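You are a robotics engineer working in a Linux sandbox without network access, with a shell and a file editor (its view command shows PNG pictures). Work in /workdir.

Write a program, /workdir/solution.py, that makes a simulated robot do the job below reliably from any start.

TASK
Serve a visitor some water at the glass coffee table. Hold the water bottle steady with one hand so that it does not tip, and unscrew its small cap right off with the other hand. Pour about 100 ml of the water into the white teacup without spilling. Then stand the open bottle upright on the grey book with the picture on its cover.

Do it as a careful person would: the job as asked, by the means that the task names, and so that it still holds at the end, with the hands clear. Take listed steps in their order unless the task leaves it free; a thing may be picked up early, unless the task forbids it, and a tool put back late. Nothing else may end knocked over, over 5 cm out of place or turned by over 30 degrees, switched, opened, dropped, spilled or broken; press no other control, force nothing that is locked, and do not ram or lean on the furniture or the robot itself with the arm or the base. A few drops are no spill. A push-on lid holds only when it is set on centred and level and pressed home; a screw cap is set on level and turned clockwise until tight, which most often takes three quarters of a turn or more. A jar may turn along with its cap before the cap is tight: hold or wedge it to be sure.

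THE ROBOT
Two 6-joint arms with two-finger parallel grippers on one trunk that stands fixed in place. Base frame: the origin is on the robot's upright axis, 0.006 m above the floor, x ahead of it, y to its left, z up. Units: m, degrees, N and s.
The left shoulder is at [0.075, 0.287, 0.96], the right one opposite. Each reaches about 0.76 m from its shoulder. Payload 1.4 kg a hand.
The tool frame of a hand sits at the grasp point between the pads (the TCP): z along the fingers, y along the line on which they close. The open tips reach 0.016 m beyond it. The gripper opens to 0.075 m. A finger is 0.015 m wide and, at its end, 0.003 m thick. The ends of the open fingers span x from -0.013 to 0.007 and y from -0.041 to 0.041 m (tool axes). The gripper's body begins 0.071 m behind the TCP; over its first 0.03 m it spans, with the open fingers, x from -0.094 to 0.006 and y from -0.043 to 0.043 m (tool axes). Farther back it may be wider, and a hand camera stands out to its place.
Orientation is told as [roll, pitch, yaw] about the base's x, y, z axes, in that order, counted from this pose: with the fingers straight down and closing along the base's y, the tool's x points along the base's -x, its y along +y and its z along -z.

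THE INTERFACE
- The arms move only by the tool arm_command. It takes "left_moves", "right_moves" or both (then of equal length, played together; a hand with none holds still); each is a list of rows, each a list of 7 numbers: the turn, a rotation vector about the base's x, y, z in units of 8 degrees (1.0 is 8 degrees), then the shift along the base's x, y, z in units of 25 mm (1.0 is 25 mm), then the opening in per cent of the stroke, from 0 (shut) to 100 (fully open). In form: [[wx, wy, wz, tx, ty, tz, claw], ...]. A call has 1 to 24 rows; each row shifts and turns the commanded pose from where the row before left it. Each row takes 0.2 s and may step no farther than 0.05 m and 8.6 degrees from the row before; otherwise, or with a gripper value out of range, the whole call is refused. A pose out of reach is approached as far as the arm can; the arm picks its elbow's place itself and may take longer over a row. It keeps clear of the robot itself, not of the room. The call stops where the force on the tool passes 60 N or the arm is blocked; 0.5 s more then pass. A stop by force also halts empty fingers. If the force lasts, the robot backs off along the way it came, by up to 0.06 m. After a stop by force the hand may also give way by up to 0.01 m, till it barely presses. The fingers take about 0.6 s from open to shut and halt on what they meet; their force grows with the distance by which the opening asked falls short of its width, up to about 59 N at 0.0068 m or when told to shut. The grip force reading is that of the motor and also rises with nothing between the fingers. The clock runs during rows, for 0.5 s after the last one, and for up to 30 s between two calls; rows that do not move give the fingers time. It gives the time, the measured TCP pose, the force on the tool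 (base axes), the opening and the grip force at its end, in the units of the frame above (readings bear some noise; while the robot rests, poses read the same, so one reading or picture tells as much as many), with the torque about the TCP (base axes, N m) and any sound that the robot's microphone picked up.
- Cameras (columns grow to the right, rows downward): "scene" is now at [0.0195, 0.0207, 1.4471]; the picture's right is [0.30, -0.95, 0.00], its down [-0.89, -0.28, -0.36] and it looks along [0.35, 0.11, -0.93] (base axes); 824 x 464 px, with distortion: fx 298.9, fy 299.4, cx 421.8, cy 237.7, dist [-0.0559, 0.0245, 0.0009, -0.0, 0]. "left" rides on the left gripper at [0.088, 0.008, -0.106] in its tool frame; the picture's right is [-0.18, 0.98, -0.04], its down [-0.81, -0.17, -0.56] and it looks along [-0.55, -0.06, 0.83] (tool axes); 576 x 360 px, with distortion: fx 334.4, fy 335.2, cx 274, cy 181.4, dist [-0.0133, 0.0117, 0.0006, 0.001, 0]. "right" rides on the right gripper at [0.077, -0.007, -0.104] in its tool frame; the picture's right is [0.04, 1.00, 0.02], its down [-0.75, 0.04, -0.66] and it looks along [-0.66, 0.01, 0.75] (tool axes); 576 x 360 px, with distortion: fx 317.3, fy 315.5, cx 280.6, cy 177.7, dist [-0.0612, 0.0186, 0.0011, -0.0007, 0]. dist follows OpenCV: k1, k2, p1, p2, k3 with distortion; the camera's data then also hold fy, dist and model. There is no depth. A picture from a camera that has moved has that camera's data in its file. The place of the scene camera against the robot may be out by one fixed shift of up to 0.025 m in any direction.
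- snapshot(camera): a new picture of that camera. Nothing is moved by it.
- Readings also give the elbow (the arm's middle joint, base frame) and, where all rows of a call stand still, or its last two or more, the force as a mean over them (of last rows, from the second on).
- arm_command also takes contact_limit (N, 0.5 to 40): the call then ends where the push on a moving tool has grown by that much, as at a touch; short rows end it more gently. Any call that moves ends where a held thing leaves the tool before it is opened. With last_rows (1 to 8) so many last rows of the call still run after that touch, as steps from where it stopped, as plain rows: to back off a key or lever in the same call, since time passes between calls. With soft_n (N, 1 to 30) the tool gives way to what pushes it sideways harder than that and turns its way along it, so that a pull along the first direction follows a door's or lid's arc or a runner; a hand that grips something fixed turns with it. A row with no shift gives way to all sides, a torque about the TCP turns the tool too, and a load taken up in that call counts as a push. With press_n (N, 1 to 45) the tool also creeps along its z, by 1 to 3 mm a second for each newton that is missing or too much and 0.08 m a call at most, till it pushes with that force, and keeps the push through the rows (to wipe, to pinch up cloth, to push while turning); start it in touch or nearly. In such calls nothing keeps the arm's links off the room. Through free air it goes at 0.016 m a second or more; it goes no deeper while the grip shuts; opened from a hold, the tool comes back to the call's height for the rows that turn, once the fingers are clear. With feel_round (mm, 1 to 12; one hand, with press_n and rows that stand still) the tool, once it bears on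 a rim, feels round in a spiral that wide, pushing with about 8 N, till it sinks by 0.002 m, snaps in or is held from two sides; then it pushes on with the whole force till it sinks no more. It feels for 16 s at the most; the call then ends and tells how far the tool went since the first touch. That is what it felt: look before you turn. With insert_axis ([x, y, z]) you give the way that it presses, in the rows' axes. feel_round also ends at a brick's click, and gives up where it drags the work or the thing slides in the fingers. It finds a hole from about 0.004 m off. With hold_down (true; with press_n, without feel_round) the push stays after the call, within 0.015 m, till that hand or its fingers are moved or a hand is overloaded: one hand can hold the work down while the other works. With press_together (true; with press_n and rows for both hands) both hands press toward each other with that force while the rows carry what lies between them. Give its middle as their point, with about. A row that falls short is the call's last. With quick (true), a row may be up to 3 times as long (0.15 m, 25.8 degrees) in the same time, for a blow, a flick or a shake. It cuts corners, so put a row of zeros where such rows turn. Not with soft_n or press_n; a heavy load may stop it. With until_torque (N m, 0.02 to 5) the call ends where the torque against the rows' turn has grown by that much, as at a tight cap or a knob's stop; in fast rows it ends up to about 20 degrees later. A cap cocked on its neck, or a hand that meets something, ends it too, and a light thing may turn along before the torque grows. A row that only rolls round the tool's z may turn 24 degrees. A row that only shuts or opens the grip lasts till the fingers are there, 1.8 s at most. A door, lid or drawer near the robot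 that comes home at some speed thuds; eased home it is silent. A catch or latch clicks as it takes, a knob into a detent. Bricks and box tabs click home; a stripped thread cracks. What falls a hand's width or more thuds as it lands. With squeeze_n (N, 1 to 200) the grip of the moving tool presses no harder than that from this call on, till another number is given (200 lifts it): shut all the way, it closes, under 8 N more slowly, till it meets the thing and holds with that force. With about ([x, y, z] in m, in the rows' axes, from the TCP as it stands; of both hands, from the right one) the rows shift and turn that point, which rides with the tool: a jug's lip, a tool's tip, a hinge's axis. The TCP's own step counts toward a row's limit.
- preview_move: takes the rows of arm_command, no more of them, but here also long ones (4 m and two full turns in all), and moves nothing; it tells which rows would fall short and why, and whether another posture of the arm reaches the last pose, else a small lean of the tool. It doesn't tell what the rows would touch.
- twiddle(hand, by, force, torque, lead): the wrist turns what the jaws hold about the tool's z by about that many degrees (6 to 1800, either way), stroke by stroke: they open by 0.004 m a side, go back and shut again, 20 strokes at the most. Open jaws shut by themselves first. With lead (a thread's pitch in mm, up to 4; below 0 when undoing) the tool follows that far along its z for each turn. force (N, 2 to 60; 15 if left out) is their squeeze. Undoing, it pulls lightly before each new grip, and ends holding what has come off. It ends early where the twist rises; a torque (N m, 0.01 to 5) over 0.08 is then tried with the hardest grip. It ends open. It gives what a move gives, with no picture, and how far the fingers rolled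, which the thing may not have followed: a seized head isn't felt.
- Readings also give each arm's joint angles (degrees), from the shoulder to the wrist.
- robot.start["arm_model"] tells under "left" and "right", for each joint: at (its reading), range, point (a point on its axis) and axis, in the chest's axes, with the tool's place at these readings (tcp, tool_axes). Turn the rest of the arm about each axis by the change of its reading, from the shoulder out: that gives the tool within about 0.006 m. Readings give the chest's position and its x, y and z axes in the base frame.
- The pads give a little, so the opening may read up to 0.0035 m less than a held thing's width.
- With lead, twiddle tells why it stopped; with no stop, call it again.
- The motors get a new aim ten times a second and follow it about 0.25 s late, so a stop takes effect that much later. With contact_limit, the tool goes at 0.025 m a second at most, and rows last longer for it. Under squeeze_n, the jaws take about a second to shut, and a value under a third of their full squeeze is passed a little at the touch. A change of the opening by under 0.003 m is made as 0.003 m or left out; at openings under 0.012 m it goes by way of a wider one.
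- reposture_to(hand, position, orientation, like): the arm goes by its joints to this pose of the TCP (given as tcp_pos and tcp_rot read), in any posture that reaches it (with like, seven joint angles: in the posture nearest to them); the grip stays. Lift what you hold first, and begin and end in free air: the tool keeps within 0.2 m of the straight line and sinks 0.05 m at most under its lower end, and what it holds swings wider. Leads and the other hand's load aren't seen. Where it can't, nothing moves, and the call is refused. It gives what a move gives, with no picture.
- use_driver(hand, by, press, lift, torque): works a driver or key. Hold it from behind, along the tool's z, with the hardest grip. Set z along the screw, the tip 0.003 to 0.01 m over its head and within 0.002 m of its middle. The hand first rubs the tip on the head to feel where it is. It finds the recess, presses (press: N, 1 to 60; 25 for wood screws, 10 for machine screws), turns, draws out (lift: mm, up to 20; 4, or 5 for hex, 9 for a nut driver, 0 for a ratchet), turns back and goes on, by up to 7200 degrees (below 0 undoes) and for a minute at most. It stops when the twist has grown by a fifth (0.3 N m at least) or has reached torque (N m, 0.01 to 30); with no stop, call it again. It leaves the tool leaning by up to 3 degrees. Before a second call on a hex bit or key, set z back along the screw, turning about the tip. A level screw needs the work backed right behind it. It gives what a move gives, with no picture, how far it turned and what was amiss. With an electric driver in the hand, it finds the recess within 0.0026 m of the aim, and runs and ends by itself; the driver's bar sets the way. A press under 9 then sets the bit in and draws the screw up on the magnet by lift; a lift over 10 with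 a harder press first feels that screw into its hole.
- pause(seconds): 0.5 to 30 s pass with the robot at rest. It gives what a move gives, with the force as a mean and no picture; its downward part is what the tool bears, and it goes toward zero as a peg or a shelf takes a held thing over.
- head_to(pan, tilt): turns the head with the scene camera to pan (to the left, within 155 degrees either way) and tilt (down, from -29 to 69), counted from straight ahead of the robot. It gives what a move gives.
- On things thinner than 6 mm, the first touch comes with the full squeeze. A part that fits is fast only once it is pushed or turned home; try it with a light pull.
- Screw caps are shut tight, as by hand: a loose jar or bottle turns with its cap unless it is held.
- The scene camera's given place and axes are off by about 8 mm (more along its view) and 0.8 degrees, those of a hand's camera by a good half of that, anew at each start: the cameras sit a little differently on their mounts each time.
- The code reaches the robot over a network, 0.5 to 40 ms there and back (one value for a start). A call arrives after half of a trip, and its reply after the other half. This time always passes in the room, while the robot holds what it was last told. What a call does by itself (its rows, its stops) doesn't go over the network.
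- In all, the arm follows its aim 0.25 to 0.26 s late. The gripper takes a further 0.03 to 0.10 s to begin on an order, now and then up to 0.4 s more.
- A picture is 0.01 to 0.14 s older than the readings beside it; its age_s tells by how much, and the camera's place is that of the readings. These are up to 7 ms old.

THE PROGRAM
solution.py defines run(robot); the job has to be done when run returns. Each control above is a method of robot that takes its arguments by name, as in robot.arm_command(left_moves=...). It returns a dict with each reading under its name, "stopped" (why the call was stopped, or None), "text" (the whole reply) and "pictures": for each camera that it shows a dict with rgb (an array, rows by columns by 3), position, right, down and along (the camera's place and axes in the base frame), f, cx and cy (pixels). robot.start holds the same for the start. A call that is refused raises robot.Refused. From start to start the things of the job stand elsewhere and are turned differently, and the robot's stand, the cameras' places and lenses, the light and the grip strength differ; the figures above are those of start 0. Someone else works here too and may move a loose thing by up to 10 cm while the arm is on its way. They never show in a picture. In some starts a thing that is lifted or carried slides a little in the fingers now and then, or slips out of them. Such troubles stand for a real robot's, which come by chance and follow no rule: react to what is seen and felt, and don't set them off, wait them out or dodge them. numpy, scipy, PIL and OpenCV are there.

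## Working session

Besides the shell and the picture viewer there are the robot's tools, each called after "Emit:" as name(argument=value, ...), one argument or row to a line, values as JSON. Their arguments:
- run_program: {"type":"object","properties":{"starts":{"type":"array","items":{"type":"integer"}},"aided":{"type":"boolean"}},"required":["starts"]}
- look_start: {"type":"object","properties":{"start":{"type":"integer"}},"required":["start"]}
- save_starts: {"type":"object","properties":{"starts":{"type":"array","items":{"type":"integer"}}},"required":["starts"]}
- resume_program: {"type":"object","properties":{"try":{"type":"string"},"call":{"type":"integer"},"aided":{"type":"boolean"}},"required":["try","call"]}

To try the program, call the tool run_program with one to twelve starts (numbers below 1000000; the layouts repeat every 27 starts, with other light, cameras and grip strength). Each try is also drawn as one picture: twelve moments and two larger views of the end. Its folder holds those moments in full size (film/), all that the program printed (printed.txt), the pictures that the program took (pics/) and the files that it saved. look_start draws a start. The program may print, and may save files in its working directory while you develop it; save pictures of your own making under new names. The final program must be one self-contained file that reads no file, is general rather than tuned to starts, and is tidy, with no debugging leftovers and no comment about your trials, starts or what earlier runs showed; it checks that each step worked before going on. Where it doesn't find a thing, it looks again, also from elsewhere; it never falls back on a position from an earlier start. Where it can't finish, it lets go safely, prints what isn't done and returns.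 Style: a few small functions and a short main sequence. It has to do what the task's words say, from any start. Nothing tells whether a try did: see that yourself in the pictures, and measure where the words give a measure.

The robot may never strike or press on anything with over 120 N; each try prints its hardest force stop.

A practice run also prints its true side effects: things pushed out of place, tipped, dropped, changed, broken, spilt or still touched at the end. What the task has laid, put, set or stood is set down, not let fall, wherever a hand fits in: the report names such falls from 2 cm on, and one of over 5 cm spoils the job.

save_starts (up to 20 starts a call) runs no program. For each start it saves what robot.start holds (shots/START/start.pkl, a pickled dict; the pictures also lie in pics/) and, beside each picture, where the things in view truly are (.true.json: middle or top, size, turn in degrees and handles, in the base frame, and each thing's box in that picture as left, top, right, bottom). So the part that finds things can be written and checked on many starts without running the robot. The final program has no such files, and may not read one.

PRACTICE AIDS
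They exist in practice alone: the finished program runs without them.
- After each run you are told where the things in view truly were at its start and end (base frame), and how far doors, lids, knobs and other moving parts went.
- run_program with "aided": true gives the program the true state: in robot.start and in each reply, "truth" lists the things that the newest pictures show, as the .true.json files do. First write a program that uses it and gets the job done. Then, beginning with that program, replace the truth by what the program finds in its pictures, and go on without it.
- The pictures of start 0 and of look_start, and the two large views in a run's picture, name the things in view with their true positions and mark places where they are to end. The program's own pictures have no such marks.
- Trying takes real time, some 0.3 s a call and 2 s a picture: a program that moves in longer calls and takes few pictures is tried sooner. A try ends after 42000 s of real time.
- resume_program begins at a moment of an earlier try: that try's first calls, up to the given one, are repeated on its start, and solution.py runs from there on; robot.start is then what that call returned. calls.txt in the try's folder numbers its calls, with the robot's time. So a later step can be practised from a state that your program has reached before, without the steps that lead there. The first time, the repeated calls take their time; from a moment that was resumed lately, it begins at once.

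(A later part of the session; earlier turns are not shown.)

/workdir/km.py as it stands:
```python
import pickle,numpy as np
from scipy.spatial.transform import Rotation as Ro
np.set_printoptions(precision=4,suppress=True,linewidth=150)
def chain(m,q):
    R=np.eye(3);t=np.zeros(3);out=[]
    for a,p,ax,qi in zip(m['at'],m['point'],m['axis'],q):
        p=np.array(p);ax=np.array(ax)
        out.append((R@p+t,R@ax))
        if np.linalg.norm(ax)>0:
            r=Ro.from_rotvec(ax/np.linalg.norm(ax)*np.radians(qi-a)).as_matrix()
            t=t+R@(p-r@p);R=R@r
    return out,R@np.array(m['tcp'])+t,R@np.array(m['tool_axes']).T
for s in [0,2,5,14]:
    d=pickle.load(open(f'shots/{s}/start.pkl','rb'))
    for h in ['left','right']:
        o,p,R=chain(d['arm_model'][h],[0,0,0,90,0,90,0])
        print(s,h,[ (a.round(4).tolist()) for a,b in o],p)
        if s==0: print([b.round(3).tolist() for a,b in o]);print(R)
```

```bash
cd /workdir; mkdir -p dev; cat > dev/kin.py <<'E'
import numpy as np
from scipy.spatial.transform import Rotation as Ro

SIDE = {"left": 1.0, "right": -1.0}
LOW = np.array([-148.0, -88, 2, -88, 2, -118])
HIGH = np.array([173.0, 118, 175, 88, 178, 118])
R0 = np.array([[0, 0, 1.0], [0, 1, 0], [-1, 0, 0]])
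L1, L2, BEND = 0.264, np.hypot(0.245, 0.06), np.arctan2(0.06, 0.245)
def rot(axis, deg):
    a = {"x": [1, 0, 0], "y": [0, 1, 0], "z": [0, 0, 1]}[axis] if isinstance(axis, str) else axis
    return Ro.from_rotvec(np.radians(deg) * np.array(a, float) / np.linalg.norm(a)).as_matrix()
def ik(hand, p, R):
    """vectorised: p (...,3), R (...,3,3) -> q (...,6) degrees (nan if out of reach)"""
    s = SIDE[hand]
    p = np.asarray(p, float)
    x, y, z = R[..., 0], R[..., 1], R[..., 2]
    w = p - 0.044 * x - 0.1663 * z - [0.06, 0.3 * s, 0.96]
    q1 = np.arctan2(w[..., 1], w[..., 0])
    c, n = np.cos(q1), np.sin(q1)
    side = lambda v: v[..., 1] * c - v[..., 0] * n
    pitch = np.arctan2(-z[..., 2], z[..., 0] * c + z[..., 1] * n)
    q5 = -np.arcsin(np.clip(side(z), -1, 1))
    q6 = np.arctan2(side(x), side(y))
    r = np.hypot(w[..., 0], w[..., 1]) - 0.02 - 0.074 * np.cos(pitch)
    h = w[..., 2] + 0.074 * np.sin(pitch)
    with np.errstate(invalid="ignore"):
        e = np.arccos((r * r + h * h - L1 ** 2 - L2 ** 2) / (2 * L1 * L2))
    q2 = np.arctan2(r, h) - np.arctan2(L2 * np.sin(e), L1 + L2 * np.cos(e))
    q3 = e + BEND
    q4 = pitch + np.pi / 2 - q2 - q3
    return np.degrees(np.stack([-s * q1, q2, q3, q4, np.pi / 2 - s * q5, -s * q6], -1))
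def fk(hand, q):
    s = SIDE[hand]
    R = rot("z", -s * q[0]); p = np.array([0.06, 0.3 * s, 0.96]) + R @ [0.02, 0, 0]; pts=[p]
    R = R @ rot("y", q[1]); p = p + R @ [0, 0, L1]; pts.append(p)
    R = R @ rot("y", q[2] - 90); p = p + R @ [0.245, 0, 0.06]; pts.append(p)
    R = R @ rot("y", q[3]); p = p + R @ [0.074, 0, 0]; pts.append(p)
    R = R @ rot("z", s * (q[4] - 90)) @ rot("x", -s * q[5]) @ R0
    return p + R @ [0.044, 0, 0.1663], R, pts
def margin(q):
    lo = LOW.copy(); lo[2] = 14
    m = np.minimum(q - lo, HIGH - q).min(-1)
    return np.where(np.isnan(m), -99, m)
def toolR(yaw, pitch, roll=0):
    """fingers point to azimuth yaw, pitch down from level; roll 0 = camera below"""
    return rot("z", yaw) @ rot("y", pitch) @ rot("x", roll) @ R0
E
cat > t1.py <<'E'
import sys;sys.path.insert(0,'dev')
from kin import *
from km import chain
import pickle
d=pickle.load(open(f'shots/0/start.pkl','rb'))
rng=np.random.default_rng(0)
for h in SIDE:
  for i in range(3):
    q=rng.uniform([-60,20,30,-60,30,-100],[60,100,120,60,150,100])
    o,p,R=chain(d['arm_model'][h],np.insert(q,2,0));p=p+[0,0,.96]
    p2,R2,_=fk(h,q)
    print(abs(p-p2).max(),abs(R-R2).max(),abs(ik(h,p,R)-q).max())
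# reach map of side grasps (right arm, along x)
for z in [0.47,0.49,0.51,0.53,0.58]:
  print('z',z)
  for roll in [0,180]:
   for pitch in [0,10,20,30,40,50,60]:
    line=f'roll {roll} pitch {pitch}: '
    for r in [0.2,0.25,0.3,0.35,0.4,0.45,0.5,0.55,0.6,0.63]:
        yaws=np.arange(0,181,5)
        m=np.array([margin(ik('right',[0.06+r,-0.3,z],toolR(y,pitch,roll))) for y in yaws])
        ok=yaws[m>2]
        line+=f' {r}:'+(f'{ok.min()}-{ok.max()}' if len(ok) else '-').ljust(7)
    print(line)
E
python3 t1.py | tail -n +17
```

```text
0.00020199370467122169 9.420137145499385e-05 0.11299410957784062
0.00011378033351139294 0.00010574494546433666 0.01980416456243006
7.962775994885263e-05 0.00014654214974707883 0.007634621201006553
8.041725219953832e-05 0.0001034737285799947 0.10130819598219176
1.6815597243147185e-05 0.00010848824387366118 0.007814092626816205
1.8742359857118474e-05 9.511284449625901e-05 0.02468011791061997
z 0.47
roll 0 pitch 0:  0.2:-       0.25:-       0.3:-       0.35:-       0.4:-       0.45:-       0.5:-       0.55:-       0.6:-       0.63:-      
roll 0 pitch 10:  0.2:-       0.25:50-55   0.3:55-60   0.35:55-65   0.4:60-65   0.45:-       0.5:-       0.55:-       0.6:-       0.63:-      
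roll 0 pitch 20:  0.2:40-55   0.25:45-65   0.3:45-70   0.35:40-75   0.4:30-70   0.45:15-65   0.5:20-45   0.55:-       0.6:-       0.63:-      
roll 0 pitch 30:  0.2:40-65   0.25:40-75   0.3:35-80   0.35:30-80   0.4:10-80   0.45:0-70    0.5:0-60    0.55:0-35    0.6:-       0.63:-      
roll 0 pitch 40:  0.2:40-75   0.25:35-85   0.3:25-85   0.35:0-90    0.4:0-90    0.45:0-80    0.5:0-65    0.55:0-40    0.6:-       0.63:-      
roll 0 pitch 50:  0.2:30-90   0.25:15-90   0.3:0-95    0.35:0-95    0.4:0-100   0.45:0-85    0.5:0-65    0.55:0-35    0.6:-       0.63:-      
roll 0 pitch 60:  0.2:0-100   0.25:0-100   0.3:0-100   0.35:0-105   0.4:0-105   0.45:0-95    0.5:0-65    0.55:-       0.6:-       0.63:-      
roll 180 pitch 0:  0.2:-       0.25:-       0.3:-       0.35:-       0.4:-       0.45:-       0.5:-       0.55:-       0.6:-       0.63:-      
roll 180 pitch 10:  0.2:-       0.25:-       0.3:-       0.35:-       0.4:-       0.45:-       0.5:-       0.55:-       0.6:-       0.63:-      
roll 180 pitch 20:  0.2:-       0.25:-       0.3:-       0.35:-       0.4:-       0.45:-       0.5:-       0.55:-       0.6:-       0.63:-      
roll 180 pitch 30:  0.2:-       0.25:-       0.3:-       0.35:-       0.4:-       0.45:-       0.5:-       0.55:-       0.6:-       0.63:-      
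roll 180 pitch 40:  0.2:45-95   0.25:45-90   0.3:45-80   0.35:50-75   0.4:55-65   0.45:-       0.5:-       0.55:-       0.6:-       0.63:-      
roll 180 pitch 50:  0.2:40-160  0.25:40-120  0.3:45-105  0.35:50-90   0.4:55-75   0.45:55-65   0.5:-       0.55:-       0.6:-       0.63:-      
roll 180 pitch 60:  0.2:35-180  0.25:45-180  0.3:50-135  0.35:50-110  0.4:55-90   0.45:55-75   0.5:55-55   0.55:-       0.6:-       0.63:-      
z 0.49
roll 0 pitch 0:  0.2:-       0.25:-       0.3:-       0.35:-       0.4:-       0.45:-       0.5:-       0.55:-       0.6:-       0.63:-      
roll 0 pitch 10:  0.2:40-40   0.25:45-55   0.3:50-60   0.35:50-65   0.4:50-65   0.45:55-65   0.5:-       0.55:-       0.6:-       0.63:-      
roll 0 pitch 20:  0.2:40-55   0.25:45-65   0.3:45-70   0.35:40-75   0.4:35-75   0.45:20-70   0.5:0-60    0.55:0-35    0.6:-       0.63:-      
roll 0 pitch 30:  0.2:40-65   0.25:40-75   0.3:40-80   0.35:30-80   0.4:15-85   0.45:0-75    0.5:0-65    0.55:0-50    0.6:0-10    0.63:-      
roll 0 pitch 40:  0.2:40-75   0.25:35-85   0.3:25-85   0.35:0-90    0.4:0-90    0.45:0-85    0.5:0-70    0.55:0-50    0.6:0-10    0.63:-      
roll 0 pitch 50:  0.2:35-90   0.25:20-90   0.3:0-95    0.35:0-95    0.4:0-100   0.45:0-90    0.5:0-70    0.55:0-45    0.6:-       0.63:-      
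roll 0 pitch 60:  0.2:0-100   0.25:0-100   0.3:0-100   0.35:0-105   0.4:0-105   0.45:0-105   0.5:0-70    0.55:0-25    0.6:-       0.63:-      
roll 180 pitch 0:  0.2:-       0.25:-       0.3:-       0.35:-       0.4:-       0.45:-       0.5:-       0.55:-       0.6:-       0.63:-      
roll 180 pitch 10:  0.2:-       0.25:-       0.3:-       0.35:-       0.4:-       0.45:-       0.5:-       0.55:-       0.6:-       0.63:-      
roll 180 pitch 20:  0.2:-       0.25:-       0.3:-       0.35:-       0.4:-       0.45:-       0.5:-       0.55:-       0.6:-       0.63:-      
roll 180 pitch 30:  0.2:50-70   0.25:45-75   0.3:45-70   0.35:50-65   0.4:55-60   0.45:-       0.5:-       0.55:-       0.6:-       0.63:-      
roll 180 pitch 40:  0.2:40-120  0.25:40-105  0.3:45-90   0.35:50-80   0.4:55-70   0.45:55-60   0.5:-       0.55:-       0.6:-       0.63:-      
roll 180 pitch 50:  0.2:30-180  0.25:40-140  0.3:45-115  0.35:50-95   0.4:55-85   0.45:55-70   0.5:55-55   0.55:-       0.6:-       0.63:-      
roll 180 pitch 60:  0.2:35-180  0.25:45-180  0.3:50-150  0.35:50-115  0.4:55-95   0.45:55-80   0.5:55-60   0.55:-       0.6:-       0.63:-      
z 0.51
roll 0 pitch 0:  0.2:-       0.25:-       0.3:-       0.35:-       0.4:-       0.45:-       0.5:-       0.55:-       0.6:-       0.63:-      
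roll 0 pitch 10:  0.2:40-40   0.25:45-55   0.3:50-60   0.35:50-65   0.4:45-70   0.45:40-70   0.5:25-60   0.55:-       0.6:-       0.63:-      
roll 0 pitch 20:  0.2:40-55   0.25:45-65   0.3:45-70   0.35:40-75   0.4:35-75   0.45:25-75   0.5:0-65    0.55:0-50    0.6:0-15    0.63:-      
roll 0 pitch 30:  0.2:40-65   0.25:40-75   0.3:40-80   0.35:30-80   0.4:15-85   0.45:0-80    0.5:0-70    0.55:0-55    0.6:0-30    0.63:-      
roll 0 pitch 40:  0.2:40-75   0.25:35-85   0.3:25-85   0.35:0-90    0.4:0-90    0.45:0-85    0.5:0-75    0.55:0-55    0.6:0-30    0.63:-      
roll 0 pitch 50:  0.2:35-90   0.25:20-90   0.3:0-95    0.35:0-95    0.4:0-100   0.45:0-95    0.5:0-75    0.55:0-55    0.6:-       0.63:-      
roll 0 pitch 60:  0.2:0-100   0.25:0-100   0.3:0-100   0.35:0-105   0.4:0-105   0.45:0-105   0.5:0-80    0.55:0-40    0.6:-       0.63:-      
roll 180 pitch 0:  0.2:-       0.25:-       0.3:-       0.35:-       0.4:-       0.45:-       0.5:-       0.55:-       0.6:-       0.63:-      
roll 180 pitch 10:  0.2:-       0.25:-       0.3:-       0.35:-       0.4:-       0.45:-       0.5:-       0.55:-       0.6:-       0.63:-      
roll 180 pitch 20:  0.2:-       0.25:50-55   0.3:50-60   0.35:55-60   0.4:-       0.45:-       0.5:-       0.55:-       0.6:-       0.63:-      
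roll 180 pitch 30:  0.2:40-95   0.25:40-85   0.3:45-80   0.35:50-75   0.4:55-70   0.45:60-60   0.5:-       0.55:-       0.6:-       0.63:-      
roll 180 pitch 40:  0.2:35-140  0.25:40-115  0.3:45-100  0.35:50-90   0.4:55-80   0.45:55-70   0.5:-       0.55:-       0.6:-       0.63:-      
roll 180 pitch 50:  0.2:30-180  0.25:40-165  0.3:45-125  0.35:50-105  0.4:55-90   0.45:55-75   0.5:55-65   0.55:-       0.6:-       0.63:-      
roll 180 pitch 60:  0.2:35-180  0.25:45-180  0.3:50-180  0.35:50-125  0.4:55-100  0.45:55-85   0.5:55-70   0.55:-       0.6:-       0.63:-      
z 0.53
roll 0 pitch 0:  0.2:-       0.25:-       0.3:-       0.35:-       0.4:-       0.45:-       0.5:-       0.55:-       0.6:-       0.63:-      
roll 0 pitch 10:  0.2:35-40   0.25:45-55   0.3:50-60   0.35:50-65   0.4:50-70   0.45:40-70   0.5:25-65   0.55:0-45    0.6:-       0.63:-      
roll 0 pitch 20:  0.2:40-55   0.25:45-65   0.3:45-70   0.35:40-75   0.4:35-75   0.45:25-75   0.5:0-70    0.55:0-60    0.6:0-35    0.63:0-10   
roll 0 pitch 30:  0.2:40-65   0.25:40-75   0.3:40-80   0.35:30-80   0.4:20-85   0.45:0-80    0.5:0-70    0.55:0-60    0.6:0-40    0.63:0-20   
roll 0 pitch 40:  0.2:40-75   0.25:35-85   0.3:30-85   0.35:0-90    0.4:0-90    0.45:0-90    0.5:0-75    0.55:0-60    0.6:0-35    0.63:0-5    
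roll 0 pitch 50:  0.2:35-90   0.25:20-90   0.3:0-95    0.35:0-95    0.4:0-100   0.45:0-100   0.5:0-80    0.55:0-55    0.6:0-20    0.63:-      
roll 0 pitch 60:  0.2:0-100   0.25:0-100   0.3:0-100   0.35:0-105   0.4:0-105   0.45:0-105   0.5:0-85    0.55:0-50    0.6:-       0.63:-      
roll 180 pitch 0:  0.2:-       0.25:-       0.3:-       0.35:-       0.4:-       0.45:-       0.5:-       0.55:-       0.6:-       0.63:-      
roll 180 pitch 10:  0.2:-       0.25:-       0.3:-       0.35:-       0.4:-       0.45:-       0.5:-       0.55:-       0.6:-       0.63:-      
roll 180 pitch 20:  0.2:40-65   0.25:45-70   0.3:50-70   0.35:55-65   0.4:60-65   0.45:-       0.5:-       0.55:-       0.6:-       0.63:-      
roll 180 pitch 30:  0.2:35-110  0.25:40-100  0.3:45-90   0.35:50-80   0.4:55-75   0.45:60-65   0.5:-       0.55:-       0.6:-       0.63:-      
roll 180 pitch 40:  0.2:30-180  0.25:40-130  0.3:45-110  0.35:50-95   0.4:55-85   0.45:55-75   0.5:60-60   0.55:-       0.6:-       0.63:-      
roll 180 pitch 50:  0.2:30-180  0.25:40-180  0.3:45-135  0.35:50-110  0.4:55-95   0.45:55-80   0.5:55-65   0.55:-       0.6:-       0.63:-      
roll 180 pitch 60:  0.2:35-180  0.25:45-180  0.3:50-180  0.35:50-130  0.4:55-105  0.45:55-90   0.5:55-70   0.55:-       0.6:-       0.63:-      
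z 0.58
roll 0 pitch 0:  0.2:-       0.25:-       0.3:-       0.35:-       0.4:-       0.45:-       0.5:55-60   0.55:35-45   0.6:0-20    0.63:-      
roll 0 pitch 10:  0.2:35-40   0.25:45-55   0.3:50-60   0.35:50-65   0.4:50-70   0.45:45-70   0.5:30-70   0.55:0-65    0.6:0-50    0.63:0-35   
roll 0 pitch 20:  0.2:40-55   0.25:45-65   0.3:45-70   0.35:45-75   0.4:35-75   0.45:25-80   0.5:0-75    0.55:0-65    0.6:0-55    0.63:0-40   
roll 0 pitch 30:  0.2:40-65   0.25:40-75   0.3:40-80   0.35:30-80   0.4:20-85   0.45:0-85    0.5:0-75    0.55:0-65    0.6:0-55    0.63:0-40   
roll 0 pitch 40:  0.2:40-75   0.25:35-85   0.3:25-85   0.35:0-90    0.4:0-90    0.45:0-95    0.5:0-80    0.55:0-65    0.6:0-50    0.63:0-30   
roll 0 pitch 50:  0.2:35-90   0.25:20-90   0.3:0-95    0.35:0-95    0.4:0-100   0.45:0-100   0.5:0-85    0.55:0-65    0.6:0-40    0.63:-      
roll 0 pitch 60:  0.2:0-100   0.25:0-100   0.3:0-100   0.35:0-105   0.4:0-105   0.45:0-105   0.5:0-95    0.55:0-60    0.6:-       0.63:-      
roll 180 pitch 0:  0.2:-       0.25:-       0.3:-       0.35:-       0.4:-       0.45:-       0.5:-       0.55:-       0.6:-       0.63:-      
roll 180 pitch 10:  0.2:35-65   0.25:45-70   0.3:55-70   0.35:60-65   0.4:60-65   0.45:65-65   0.5:-       0.55:-       0.6:-       0.63:-      
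roll 180 pitch 20:  0.2:30-115  0.25:40-100  0.3:50-85   0.35:55-80   0.4:60-75   0.45:60-70   0.5:-       0.55:-       0.6:-       0.63:-      
roll 180 pitch 30:  0.2:25-160  0.25:40-125  0.3:45-105  0.35:50-95   0.4:55-85   0.45:60-75   0.5:60-65   0.55:-       0.6:-       0.63:-      
roll 180 pitch 40:  0.2:30-180  0.25:40-165  0.3:45-125  0.35:50-105  0.4:55-95   0.45:55-80   0.5:60-70   0.55:60-60   0.6:-       0.63:-      
roll 180 pitch 50:  0.2:30-180  0.25:40-180  0.3:45-160  0.35:50-125  0.4:55-105  0.45:55-90   0.5:55-75   0.55:60-60   0.6:-       0.63:-      
roll 180 pitch 60:  0.2:35-180  0.25:45-180  0.3:50-180  0.35:50-155  0.4:55-120  0.45:55-95   0.5:55-80   0.55:60-65   0.6:-       0.63:-      
```

```bash
cd /workdir; cat > dev/mot.py <<'E'
import cv2, pickle, time
np.set_printoptions(precision=4, suppress=True, linewidth=160)
DOWN = np.diag([-1.0, 1, -1])
class Bot:
    def __init__(s, robot):
        s.r = robot; s.last = robot.start; s.n = 0
        s.cmd = {h: s.pose(h) for h in SIDE}
        s.claw = {h: 100.0 for h in SIDE}
    def pose(s, h):
        return np.array(s.last[h + "_tcp_pos"]), Ro.from_euler("xyz", s.last[h + "_tcp_rot"], degrees=True).as_matrix() @ DOWN
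    def q(s, h):
        return np.delete(np.array(s.last[h + "_joint angles"]), 2)
    def play(s, h, poses, **kw):
        rows = []; p0, R_ = s.cmd[h]
        for p, R in poses:
            rows.append([*map(float, Ro.from_matrix(R @ R_.T).as_rotvec(degrees=True) / 8), *map(float, (p - p0) / 0.025), s.claw[h]]); p0, R_ = p, R
        for i in range(0, len(rows), 24):
            s.last = s.r.arm_command(**{h + "_moves": rows[i:i + 24]}, **kw)
            if s.last["stopped"]:
                print("STOP", s.last["stopped"]); s.cmd[h] = s.pose(h); return s.last
        s.cmd[h] = (p0, R_)
        return s.last
    def line(s, h, p, R=None, step=0.02, turn=6, **kw):
        p0, R_ = s.cmd[h]; p = np.array(p, float); R = R_ if R is None else R
        w = Ro.from_matrix(R @ R_.T).as_rotvec()
        n = int(max(1, np.ceil(np.linalg.norm(p - p0) / step), np.ceil(np.degrees(np.linalg.norm(w)) / turn)))
        return s.play(h, [(p0 + (p - p0) * k / n, Ro.from_rotvec(w * k / n).as_matrix() @ R_) for k in range(1, n + 1)], **kw)
    def swing(s, h, p, R, **kw):
        q0, q1 = ik(h, *s.cmd[h]), ik(h, np.array(p, float), R)
        assert margin(q1) > 0, q1
        n = 1
        while True:
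            ps = [fk(h, q0 + (q1 - q0) * k / n)[:2] for k in range(n + 1)]
            if all(np.linalg.norm(a[0] - b[0]) < 0.035 and Ro.from_matrix(a[1] @ b[1].T).magnitude() < 0.13 for a, b in zip(ps, ps[1:])): break
            n += 1
        return s.play(h, ps[1:], **kw)
    def grip(s, h, claw, n=3, **kw):
        s.claw[h] = claw
        return s.play(h, [s.cmd[h]] * n, **kw)
    def snap(s, cam, tag=""):
        r = s.r.snapshot(camera=cam); s.n += 1
        pickle.dump((r, s.last), open(f"s{s.n:03d}_{cam}_{tag}.pkl", "wb"))
        return r["pictures"][cam]
    def rep(s, h, tag=""):
        p, R = s.pose(h); pc, Rc = s.cmd[h]
        print(tag, h, "t", s.last["clock"], "p", p, "err", (p - pc) * 1000, Ro.from_matrix(R @ Rc.T).as_rotvec(degrees=True).round(1), "F", s.last[h + "_contact_force"], s.last[h + "_torque"], "gap", s.last[h + "_finger_gap"], s.last[h + "_grasp_force"], "q", s.q(h))
E
cat > dev/e1.py <<'E'
def run(robot):
    b = Bot(robot)
    print([a for a in dir(robot) if not a.startswith('_')])
    print(robot.start.get("truth"))
    B = np.array([0.488, -0.051, 0.51])
    R = toolR(-70, 20)
    r = b.swing("left", B - 0.12 * np.array([R[0,2], R[1,2], 0]) + [0, 0, 0.12], R); b.rep("left")
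    print({k: (v if k != "pictures" else list(v)) for k, v in r.items()})
    r = robot.head_to(pan=0, tilt=62); print(r["text"], list(r["pictures"]))
    r = robot.snapshot(camera="left")
    print({k: (v if k != "pictures" else list(v)) for k, v in r.items()})
    b.snap("left"); b.snap("scene"); b.snap("right")
    b.line("left", B - 0.08 * np.array([R[0,2], R[1,2], 0]) + [0, 0, 0.05]); b.rep("left")
    b.snap("left"); b.snap("scene"); b.snap("right")
    b.grip("left", 100); b.rep("left")
    b.grip("left", 100); b.rep("left")
    b.grip("left", 100); b.rep("left")
    b.swing("right", [0.38, -0.1, 0.55], toolR(60, 45)); b.rep("right")
    b.snap("left"); b.snap("scene"); b.snap("right")
    b.swing("right", [0.30, -0.05, 0.56], toolR(20, 45)); b.rep("right")
    b.snap("left"); b.snap("scene"); b.snap("right")
E
cat dev/kin.py dev/mot.py dev/e1.py > solution.py; cd dev; python3 -c "
from kin import *
print(ik('right',[0.38, -0.1, 0.55], toolR(60, 45)),ik('right',[0.30, -0.05, 0.56], toolR(20, 45)))"
```

```text
[ 24.32488356  79.66500332 119.2479248  -58.001157    65.6457882
 -26.91427413] [ 54.24062568  78.62750741 127.57294351 -65.7803714  113.44493599
  25.70070082]
```

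Emit:
run_program(
  starts=[16],
  aided=true,
)

```text
start 16: the program ran to its end; ended at 15 s after 21 calls; force stops 0; side effects: none; picture: runs/004_start16/film.png
truly, at the start (base frame, m): water bottle middle [0.488, -0.051, 0.51], turned 112.0 degrees; teacup middle [0.418, 0.175, 0.435], turned 170.0 degrees; grey design book middle [0.648, -0.377, 0.458], turned -33.0 degrees; lid middle [0.488, -0.051, 0.614], turned 112.0 degrees
truly, at the end (base frame, m): water bottle middle [0.488, -0.051, 0.51], turned 112.0 degrees; teacup middle [0.418, 0.175, 0.435], turned 170.0 degrees; grey design book middle [0.648, -0.377, 0.458], turned -33.0 degrees; lid middle [0.488, -0.051, 0.614], turned 112.0 degrees; glass coffee table middle [0.608, -0.228, 0.202], turned -88.0 degrees; grey design book cover middle [0.649, -0.376, 0.469], turned to -0.0 degrees (shut 0.0, open 175.0)
truly, parts that move: grey design book cover turns from 0 (shut) to 175 (open) degrees: -0 at the start, -0 to -0 on the way, -0 at the end; black photo book cover turns from 0 (shut) to 175 (open) degrees: -0 at the start, -0 to -0 on the way, -0 at the end
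2.2]
left_torque: [0.03, 0.08, 0.09]
left_finger_gap: 0.075
left_grasp_force: 0.0
left_joint angles: [18.3, 76.6, 0.0, 112.6, -69.1, 42.7, -23.0]
left_elbow: [0.3228, 0.2131, 1.021]
right_tcp_pos: [0.418, -0.2713, 0.8505]
right_tcp_rot: [0.3, -0.2, 0.0]
right_contact_force: [-0.8, 0.2, 0.6]
right_torque: [0.02, -0.01, 0.02]
right_finger_gap: 0.075
right_grasp_force: 0.0
right_joint angles: [3.9, 33.5, 0.0, 90.9, 55.3, 89.7, 3.9]
right_elbow: [0.2249, -0.2889, 1.18]
chest position: [0.0001, -0.0, 0.96]
chest axes: [[1.0, 0.0, 0.0], [0.0, 1.0, 0.0], [0.0, 0.0, 1.0]]
head pan, tilt: [0.0, 61.9] []
{'stopped': None, 'text': 'taken', 'taken': '', 'truth': [{'name': 'water bottle', 'centre': [0.488, -0.051, 0.51], 'size': [0.064, 0.064, 0.213], 'yaw': 112.0, 'tilt': 0, 'foot_top_z': [0.404, 0.617]}, {'name': 'teacup', 'centre': [0.418, 0.175, 0.435], 'size': [0.112, 0.086, 0.062], 'yaw': 170.0, 'tilt': 0, 'foot_top_z': [0.404, 0.466], 'handles': [[0.366, 0.185, 0.444]]}, {'name': 'grey design book', 'centre': [0.648, -0.377, 0.458], 'size': [0.276, 0.214, 0.025], 'yaw': -33.0, 'tilt': 0, 'foot_top_z': [0.445, 0.47]}, {'name': 'lid', 'centre': [0.488, -0.051, 0.614], 'size': [0.032, 0.032, 0.013], 'yaw': 112.0, 'tilt': 0, 'foot_top_z': [0.607, 0.62]}, {'name': 'glass coffee table', 'centre': [0.608, -0.228, 0.202], 'size': [0.917, 0.523, 0.403], 'yaw': -88.0, 'tilt': 0, 'foot_top_z': [0.001, 0.404]}], 'pictures': ['left']}
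 left t 6.0 p [0.4656 0.0191 0.5673] err [ 3.3115 -0.5418  7.3   ] [-0.5 -0.8 -0.3] F [-2.2, 1.3, 4.2] [-0.07, -0.1, -0.04] gap 0.075 0.1 q [ 22.4  92.7  92.7 -68.   45.8 -20.5]
 left t 7.2 p [0.4657 0.0191 0.5674] err [ 3.4115 -0.5418  7.4   ] [-0.4 -0.9 -0.2] F [-0.5, 1.6, 3.3] [-0.02, -0.04, -0.05] gap 0.075 0.0 q [ 22.4  92.7  92.7 -68.   45.8 -20.5]
 left t 8.3 p [0.4657 0.0191 0.5674] err [ 3.4115 -0.5418  7.4   ] [-0.4 -0.9 -0.2] F [-0.4, 1.4, 4.0] [-0.02, -0.06, -0.04] gap 0.075 0.0 q [ 22.4  92.7  92.7 -68.   45.8 -20.5]
 left t 9.4 p [0.4657 0.0191 0.5674] err [ 3.4115 -0.5418  7.4   ] [-0.4 -0.9 -0.2] F [-1.9, 1.2, 4.0] [-0.05, -0.07, -0.04] gap 0.075 0.0 q [ 22.4  92.7  92.7 -68.   45.8 -20.5]
 right t 12.9 p [ 0.3832 -0.1003  0.5547] err [ 3.2 -0.3  4.7] [ 0.1  0.  -0.8] F [0.7, -1.3, 3.1] [-0.04, 0.1, -0.04] gap 0.075 0.0 q [ 24.2  78.6 119.7 -57.7  66.  -26.3]
 right t 14.7 p [ 0.309  -0.0529  0.5597] err [ 9.  -2.9 -0.3] [-0.6  1.1  3.6] F [1.5, 0.7, 2.8] [-0.11, 0.08, 0.14] gap 0.075 0.1 q [ 51.2  78.3 127.2 -65.9 108.9  20.7]
```

```bash
cd /workdir; ls -R runs/004_start16; cut -c1-1500 runs/004_start16/printed.txt | head -12; cat runs/004_start16/calls.txt | cut -c1-200
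```

```text
runs/004_start16:
calls.txt
film
film.png
pics
printed.txt
s001_left_.pkl
s002_scene_.pkl
s003_right_.pkl
s004_left_.pkl
s005_scene_.pkl
s006_right_.pkl
s007_left_.pkl
s008_scene_.pkl
s009_right_.pkl
s010_left_.pkl
s011_scene_.pkl
s012_right_.pkl
solution.py

runs/004_start16/film:
00_0s.png
01_5s.png
02_5s.png
03_6s.png
04_6s.png
05_13s.png
06_13s.png
07_13s.png
08_13s.png
09_15s.png
10_15s.png
11_15s.png

runs/004_start16/pics:
000_left.json
000_left.png
000_right.json
000_right.png
000_scene.json
000_scene.png
003_left.json
003_left.png
004_left.json
004_left.png
005_scene.json
005_scene.png
006_right.json
006_right.png
008_left.json
008_left.png
009_scene.json
009_scene.png
010_right.json
010_right.png
016_left.json
016_left.png
017_scene.json
017_scene.png
018_right.json
018_right.png
020_left.json
020_left.png
021_scene.json
021_scene.png
022_right.json
022_right.png
['Refused', 'start']
[{'name': 'water bottle', 'centre': [0.488, -0.051, 0.51], 'size': [0.064, 0.064, 0.213], 'yaw': 112.0, 'tilt': 0, 'foot_top_z': [0.404, 0.617]}, {'name': 'teacup', 'centre': [0.418, 0.175, 0.435], 'size': [0.112, 0.086, 0.062], 'yaw': 170.0, 'tilt': 0, 'foot_top_z': [0.404, 0.466], 'handles': [[0.366, 0.185, 0.444]]}, {'name': 'grey design book', 'centre': [0.648, -0.377, 0.458], 'size': [0.276, 0.214, 0.025], 'yaw': -33.0, 'tilt': 0, 'foot_top_z': [0.445, 0.47]}, {'name': 'lid', 'centre': [0.488, -0.051, 0.614], 'size': [0.032, 0.032, 0.013], 'yaw': 112.0, 'tilt': 0, 'foot_top_z': [0.607, 0.62]}]
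 left t 3.6 p [0.4513 0.0538 0.6345] err [ 1.8673 -1.1627  4.5   ] [-0.1  0.   0.3] F [1.6, -0.7, 2.0] [0.06, 0.14, 0.12] gap 0.075 0.1 q [ 18.3  76.6 112.6 -69.2  42.7 -23. ]
{'stopped': None, 'text': "clock: 3.6\nleft_tcp_pos: [0.4513, 0.0538, 0.6345]\nleft_tcp_rot: [-0.2, -70.1, -69.5]\nleft_contact_force: [1.6, -0.7, 2.0]\nleft_torque: [0.06, 0.14, 0.12]\nleft_finger_gap: 0.075\nleft_grasp_force: 0.1\nleft_joint angles: [18.3, 76.6, 0.0, 112.6, -69.2, 42.7, -23.0]\nleft_elbow: [0.3228, 0.2131, 1.021]\nright_tcp_pos: [0.418, -0.2713, 0.8505]\nright_tcp_rot: [0.3, -0.2, 0.0]\nright_contact_force: [-0.3, -0.1, -0.3]\nright_torque: [0.01, 0.01, -0.04]\nright_finger_gap: 0.075\nright_grasp_force: 0.1\nright_joint angles: [3.9, 33.5, 0.0, 90.9, 55.3, 89.7, 3.9]\nright_elbow: [0.2249, -0.2889, 1.18]\nleft joints allow a turn about the tool's z of: [90.0, -140.0]\nchest position: [0.0001, -0.0, 0.96]\nchest axes: [[1.0, 0.0, 0.0], [0.0, 1.0, 0.0], [0.0, 0.0, 1.0]]\nhead pan, tilt: [-1.3, 67.2]", 'clock': 3.6, 'left_tcp_pos': [0.4513, 0.0538, 0.6345], 'left_tcp_rot': [-0.2, -70.1, -69.5], 'left_contact_force': [1.6, -0.7, 2.0], 'left_torque': [0.06, 0.14, 0.12], 'left_finger_gap': 0.075, 'left_grasp_force': 0.1, 'left_joint angles': [18.3, 76.6, 0.0, 112.6, -69.2, 42.7, -23.0], 'left_elbow': [0.3228, 0.2131, 1.021], 'right_tcp_pos': [0.418, -0.2713, 0.8505], 'right_tcp_rot': [0.3, -0.2, 0.0], 'right_contact_force': [-0.3, -0.1, -0.3], 'right_torque': [0.01, 0.01, -0.04], 'right_finger_gap': 0.075, 'right_grasp_force': 0.1, 'right_joint angles': [3.9, 33.5, 0.0, 90.9, 55.3, 89.7, 3.9], 'right_elbow': [0.2249, -0.2889, 1.18], "left joints allow a turn abo
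clock: 4.6
left_tcp_pos: [0.4513, 0.0537, 0.6345]
left_tcp_rot: [-0.3, -70.1, -69.5]
left_contact_force: [0.9, -1.4, 2.2]
left_torque: [0.03, 0.08, 0.09]
left_finger_gap: 0.075
left_grasp_force: 0.0
left_joint angles: [18.3, 76.6, 0.0, 112.6, -69.1, 42.7, -23.0]
1 3.6 s arm_command
2 4.6 s head_to
3 4.6 s snapshot
4 4.7 s snapshot
5 4.7 s snapshot
6 4.7 s snapshot
7 6.0 s arm_command
8 6.0 s snapshot
9 6.0 s snapshot
10 6.0 s snapshot
11 7.2 s arm_command
12 8.3 s arm_command
13 9.4 s arm_command
14 12.9 s arm_command
15 12.9 s snapshot
16 12.9 s snapshot
17 13.0 s snapshot
18 14.7 s arm_command
19 14.7 s snapshot
20 14.7 s snapshot
21 14.7 s snapshot
```

View /workdir/runs/004_start16/film.png

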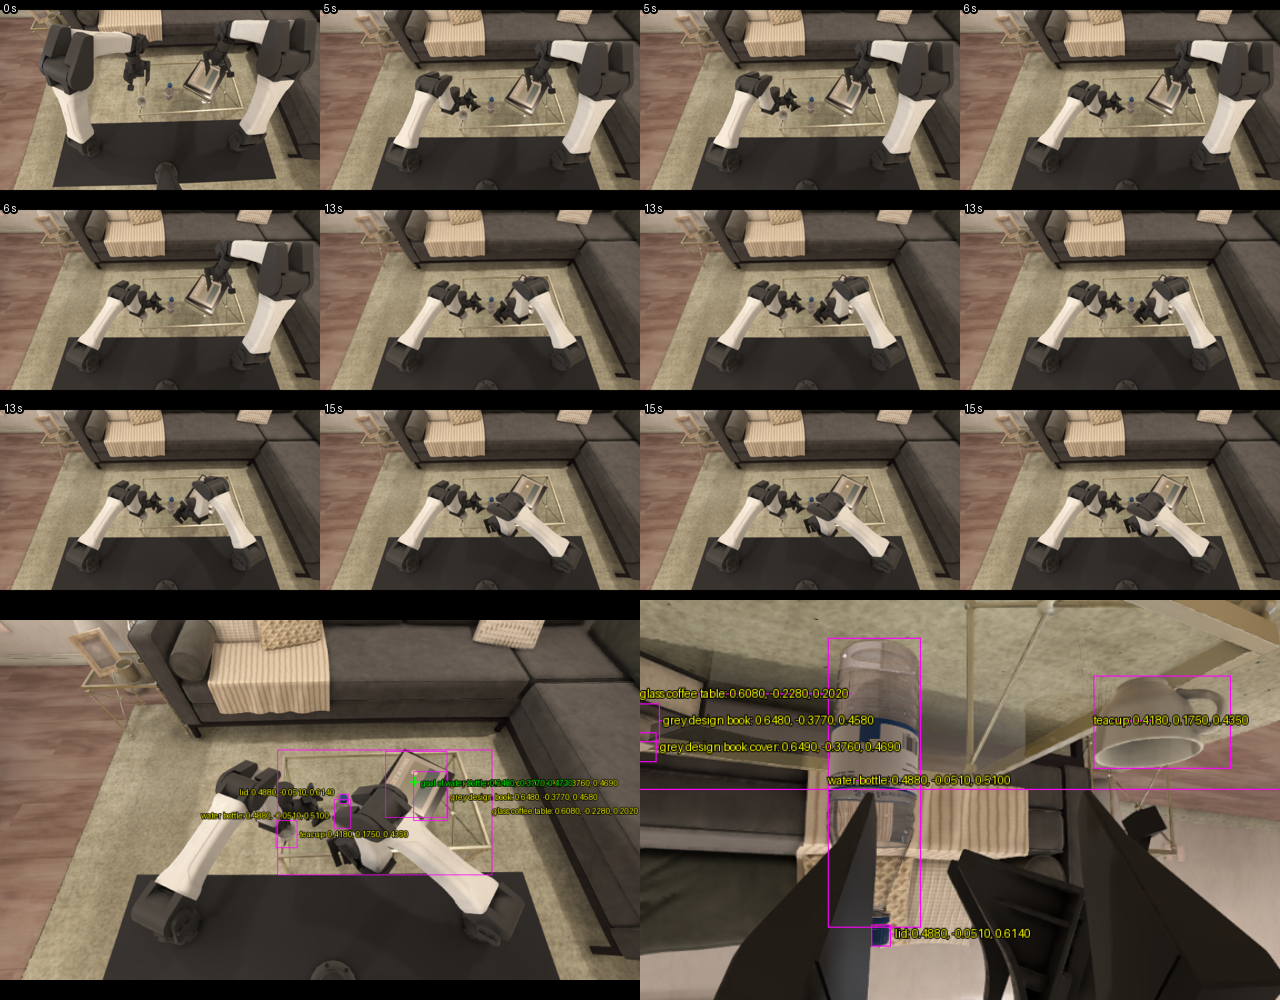

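```bash
cd /workdir; cat > mont.py <<'E'
import sys,cv2,numpy as np
# mont.py out cols scale flip files...
out,cols,sc,flip=sys.argv[1],int(sys.argv[2]),float(sys.argv[3]),int(sys.argv[4])
ims=[]
for f in sys.argv[5:]:
    im=cv2.imread(f)
    if flip and 'scene' not in f: im=im[::-1,::-1]
    im=cv2.resize(im,None,fx=sc,fy=sc,interpolation=cv2.INTER_CUBIC if sc>1 else cv2.INTER_AREA)
    cv2.putText(im,f.split('/')[-3][-12:]+' '+f.split('/')[-1][:-4] if f.count('/')>1 else f,(4,14),0,0.45,(0,255,255),1)
    ims.append(im)
H=max(i.shape[0] for i in ims);W=max(i.shape[1] for i in ims)
rows=(len(ims)+cols-1)//cols
M=np.zeros((rows*H,cols*W,3),np.uint8)
for k,i in enumerate(ims): M[k//cols*H:k//cols*H+i.shape[0],k%cols*W:k%cols*W+i.shape[1]]=i
cv2.imwrite(out,M)
E
P=runs/004_start16/pics; python3 mont.py v/a.png 2 1.5 1 $P/004_left.png $P/008_left.png $P/018_right.png $P/022_right.png
```

```text
(no output)
```

View /workdir/v/a.png

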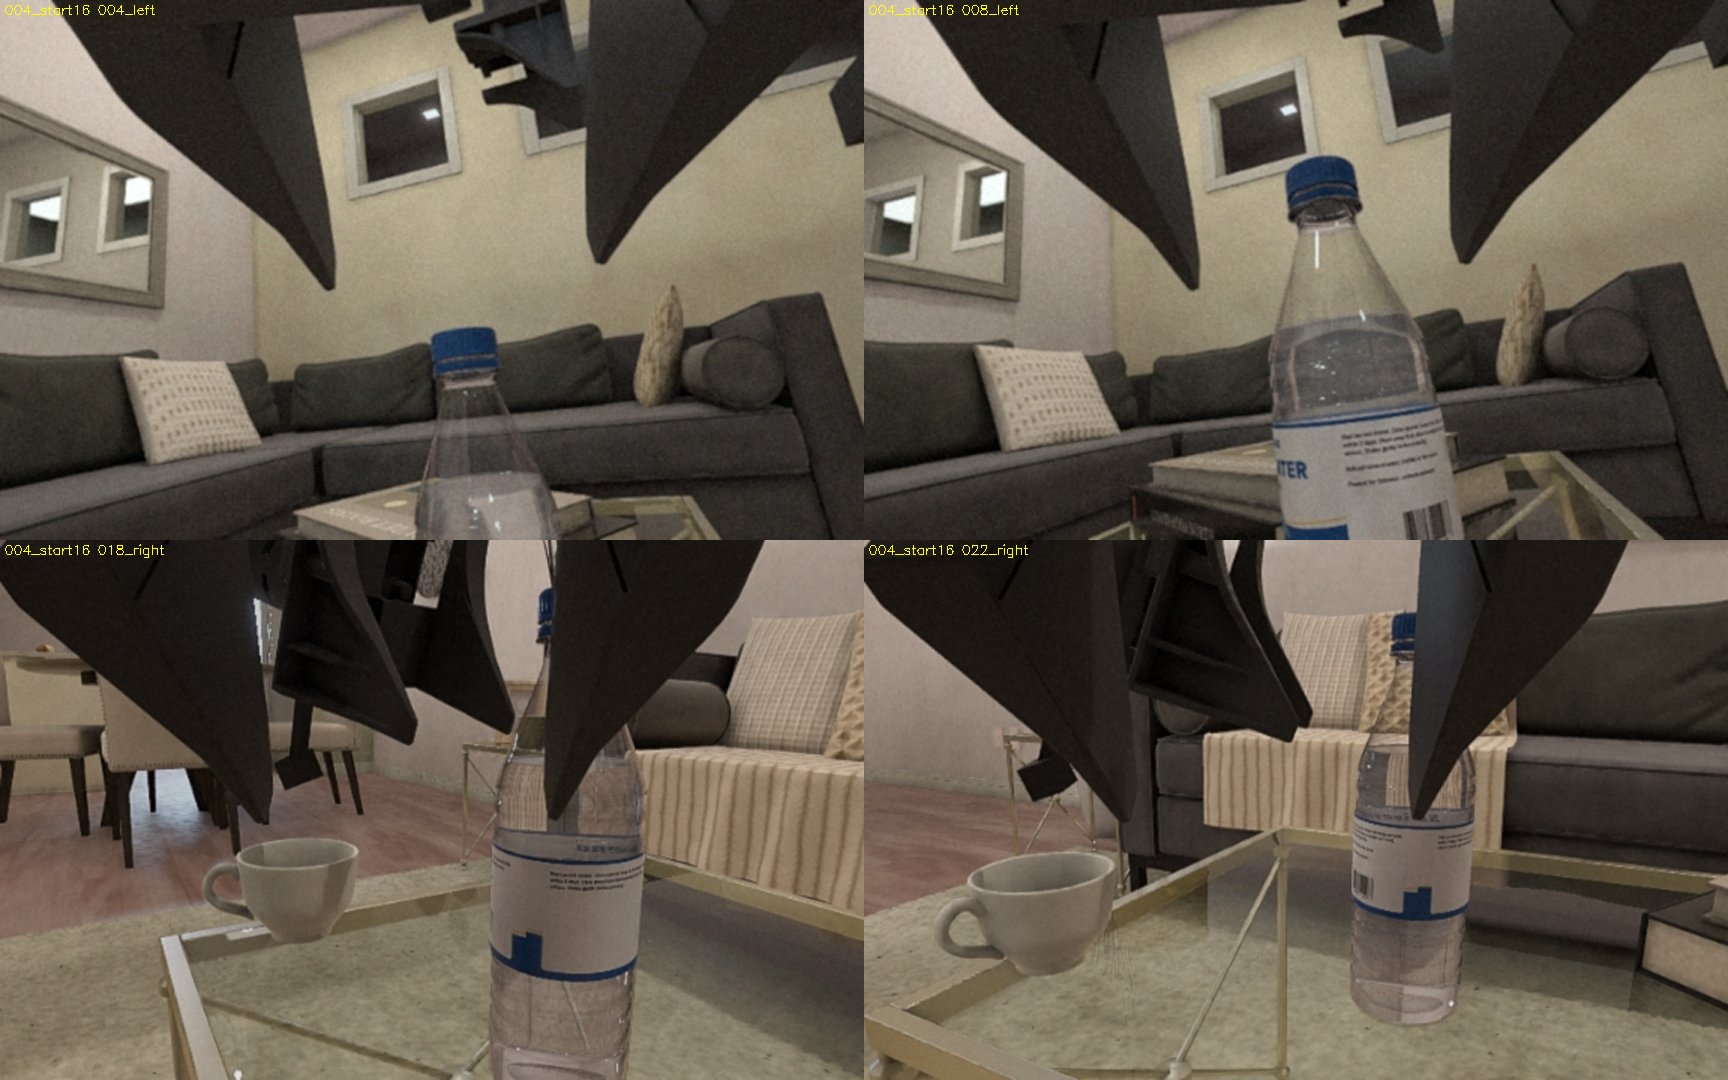

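```bash
cd /workdir; cat > dev/cam.py <<'E'
def axes(c):
    u, _, vt = np.linalg.svd(np.array([c["right"], c["down"], c["along"]], float).T)
    return u @ vt
def Kmat(c):
    return np.array([[c["f"], 0, c["cx"]], [0, c["fy"], c["cy"]], [0, 0, 1.0]])
def project(c, P):
    v = (np.asarray(P, float) - c["position"]) @ axes(c)
    x, y = v[..., 0] / v[..., 2], v[..., 1] / v[..., 2]
    k1, k2, p1, p2, k3 = c["dist"]; r = x * x + y * y; g = 1 + r * (k1 + r * (k2 + r * k3))
    return np.stack([c["cx"] + c["f"] * (x * g + 2 * p1 * x * y + p2 * (r + 2 * x * x)), c["cy"] + c["fy"] * (y * g + p1 * (r + 2 * y * y) + 2 * p2 * x * y)], -1)
def rays(c, uv):
    uv = np.asarray(uv, float)
    n = cv2.undistortPointsIter(uv.reshape(-1, 1, 2), Kmat(c), np.array(c["dist"], float), None, None, (3, 30, 1e-6)).reshape(-1, 2)
    d = np.c_[n, np.ones(len(n))] @ axes(c).T
    return (d / np.linalg.norm(d, axis=1, keepdims=True)).reshape(uv.shape[:-1] + (3,))
def ring(c, r, n=48, R=np.eye(3)):
    a = np.linspace(0, 2 * np.pi, n, endpoint=False)
    return np.asarray(c) + r * np.c_[np.cos(a), np.sin(a), 0 * a] @ R.T
E
cat > lib.py <<'E'
import json,glob,sys,os
for f in ['kin','mot','cam']: exec(open(f'/workdir/dev/{f}.py').read())
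def load(png):
    c=json.load(open(png[:-4]+'.json'));c={k:(np.array(v) if isinstance(v,list) else v) for k,v in c.items()};c['rgb']=cv2.imread(png)[:,:,::-1].copy();return c
def draw(im,c,P,sc,col=(0,255,0)):
    for u in project(c,P):
        if np.all(np.abs(u)<5000): cv2.circle(im,tuple(((u+.5)*sc-.5).round().astype(int)),1,col,-1)
def big(c,sc): return cv2.resize(c['rgb'][:,:,::-1],None,fx=sc,fy=sc,interpolation=cv2.INTER_CUBIC)
def grid(ims,cols):
    H=max(i.shape[0] for i in ims);W=max(i.shape[1] for i in ims)
    M=np.zeros(((len(ims)+cols-1)//cols*H,cols*W,3),np.uint8)
    for k,i in enumerate(ims): M[k//cols*H:k//cols*H+i.shape[0],k%cols*W:k%cols*W+i.shape[1]]=i
    return M
E
cat > t2.py <<'E'
from lib import *
ims=[]
for f in ['004_left','008_left','018_right','022_right']:
    c=load(f'runs/004_start16/pics/{f}.png');im=big(c,1.5)
    for z,r in [(0.62,.016),(.607,.016),(.404,.032),(.454,.032),(.504,.032),(.554,.032)]: draw(im,c,ring([.488,-.051,z],r),1.5)
    draw(im,c,ring([.418,.175,.466],.043),1.5)
    ims.append(im[::-1,::-1])
cv2.imwrite('v/a.png',grid(ims,2))
E
python3 t2.py
```

```text
(no output)
```

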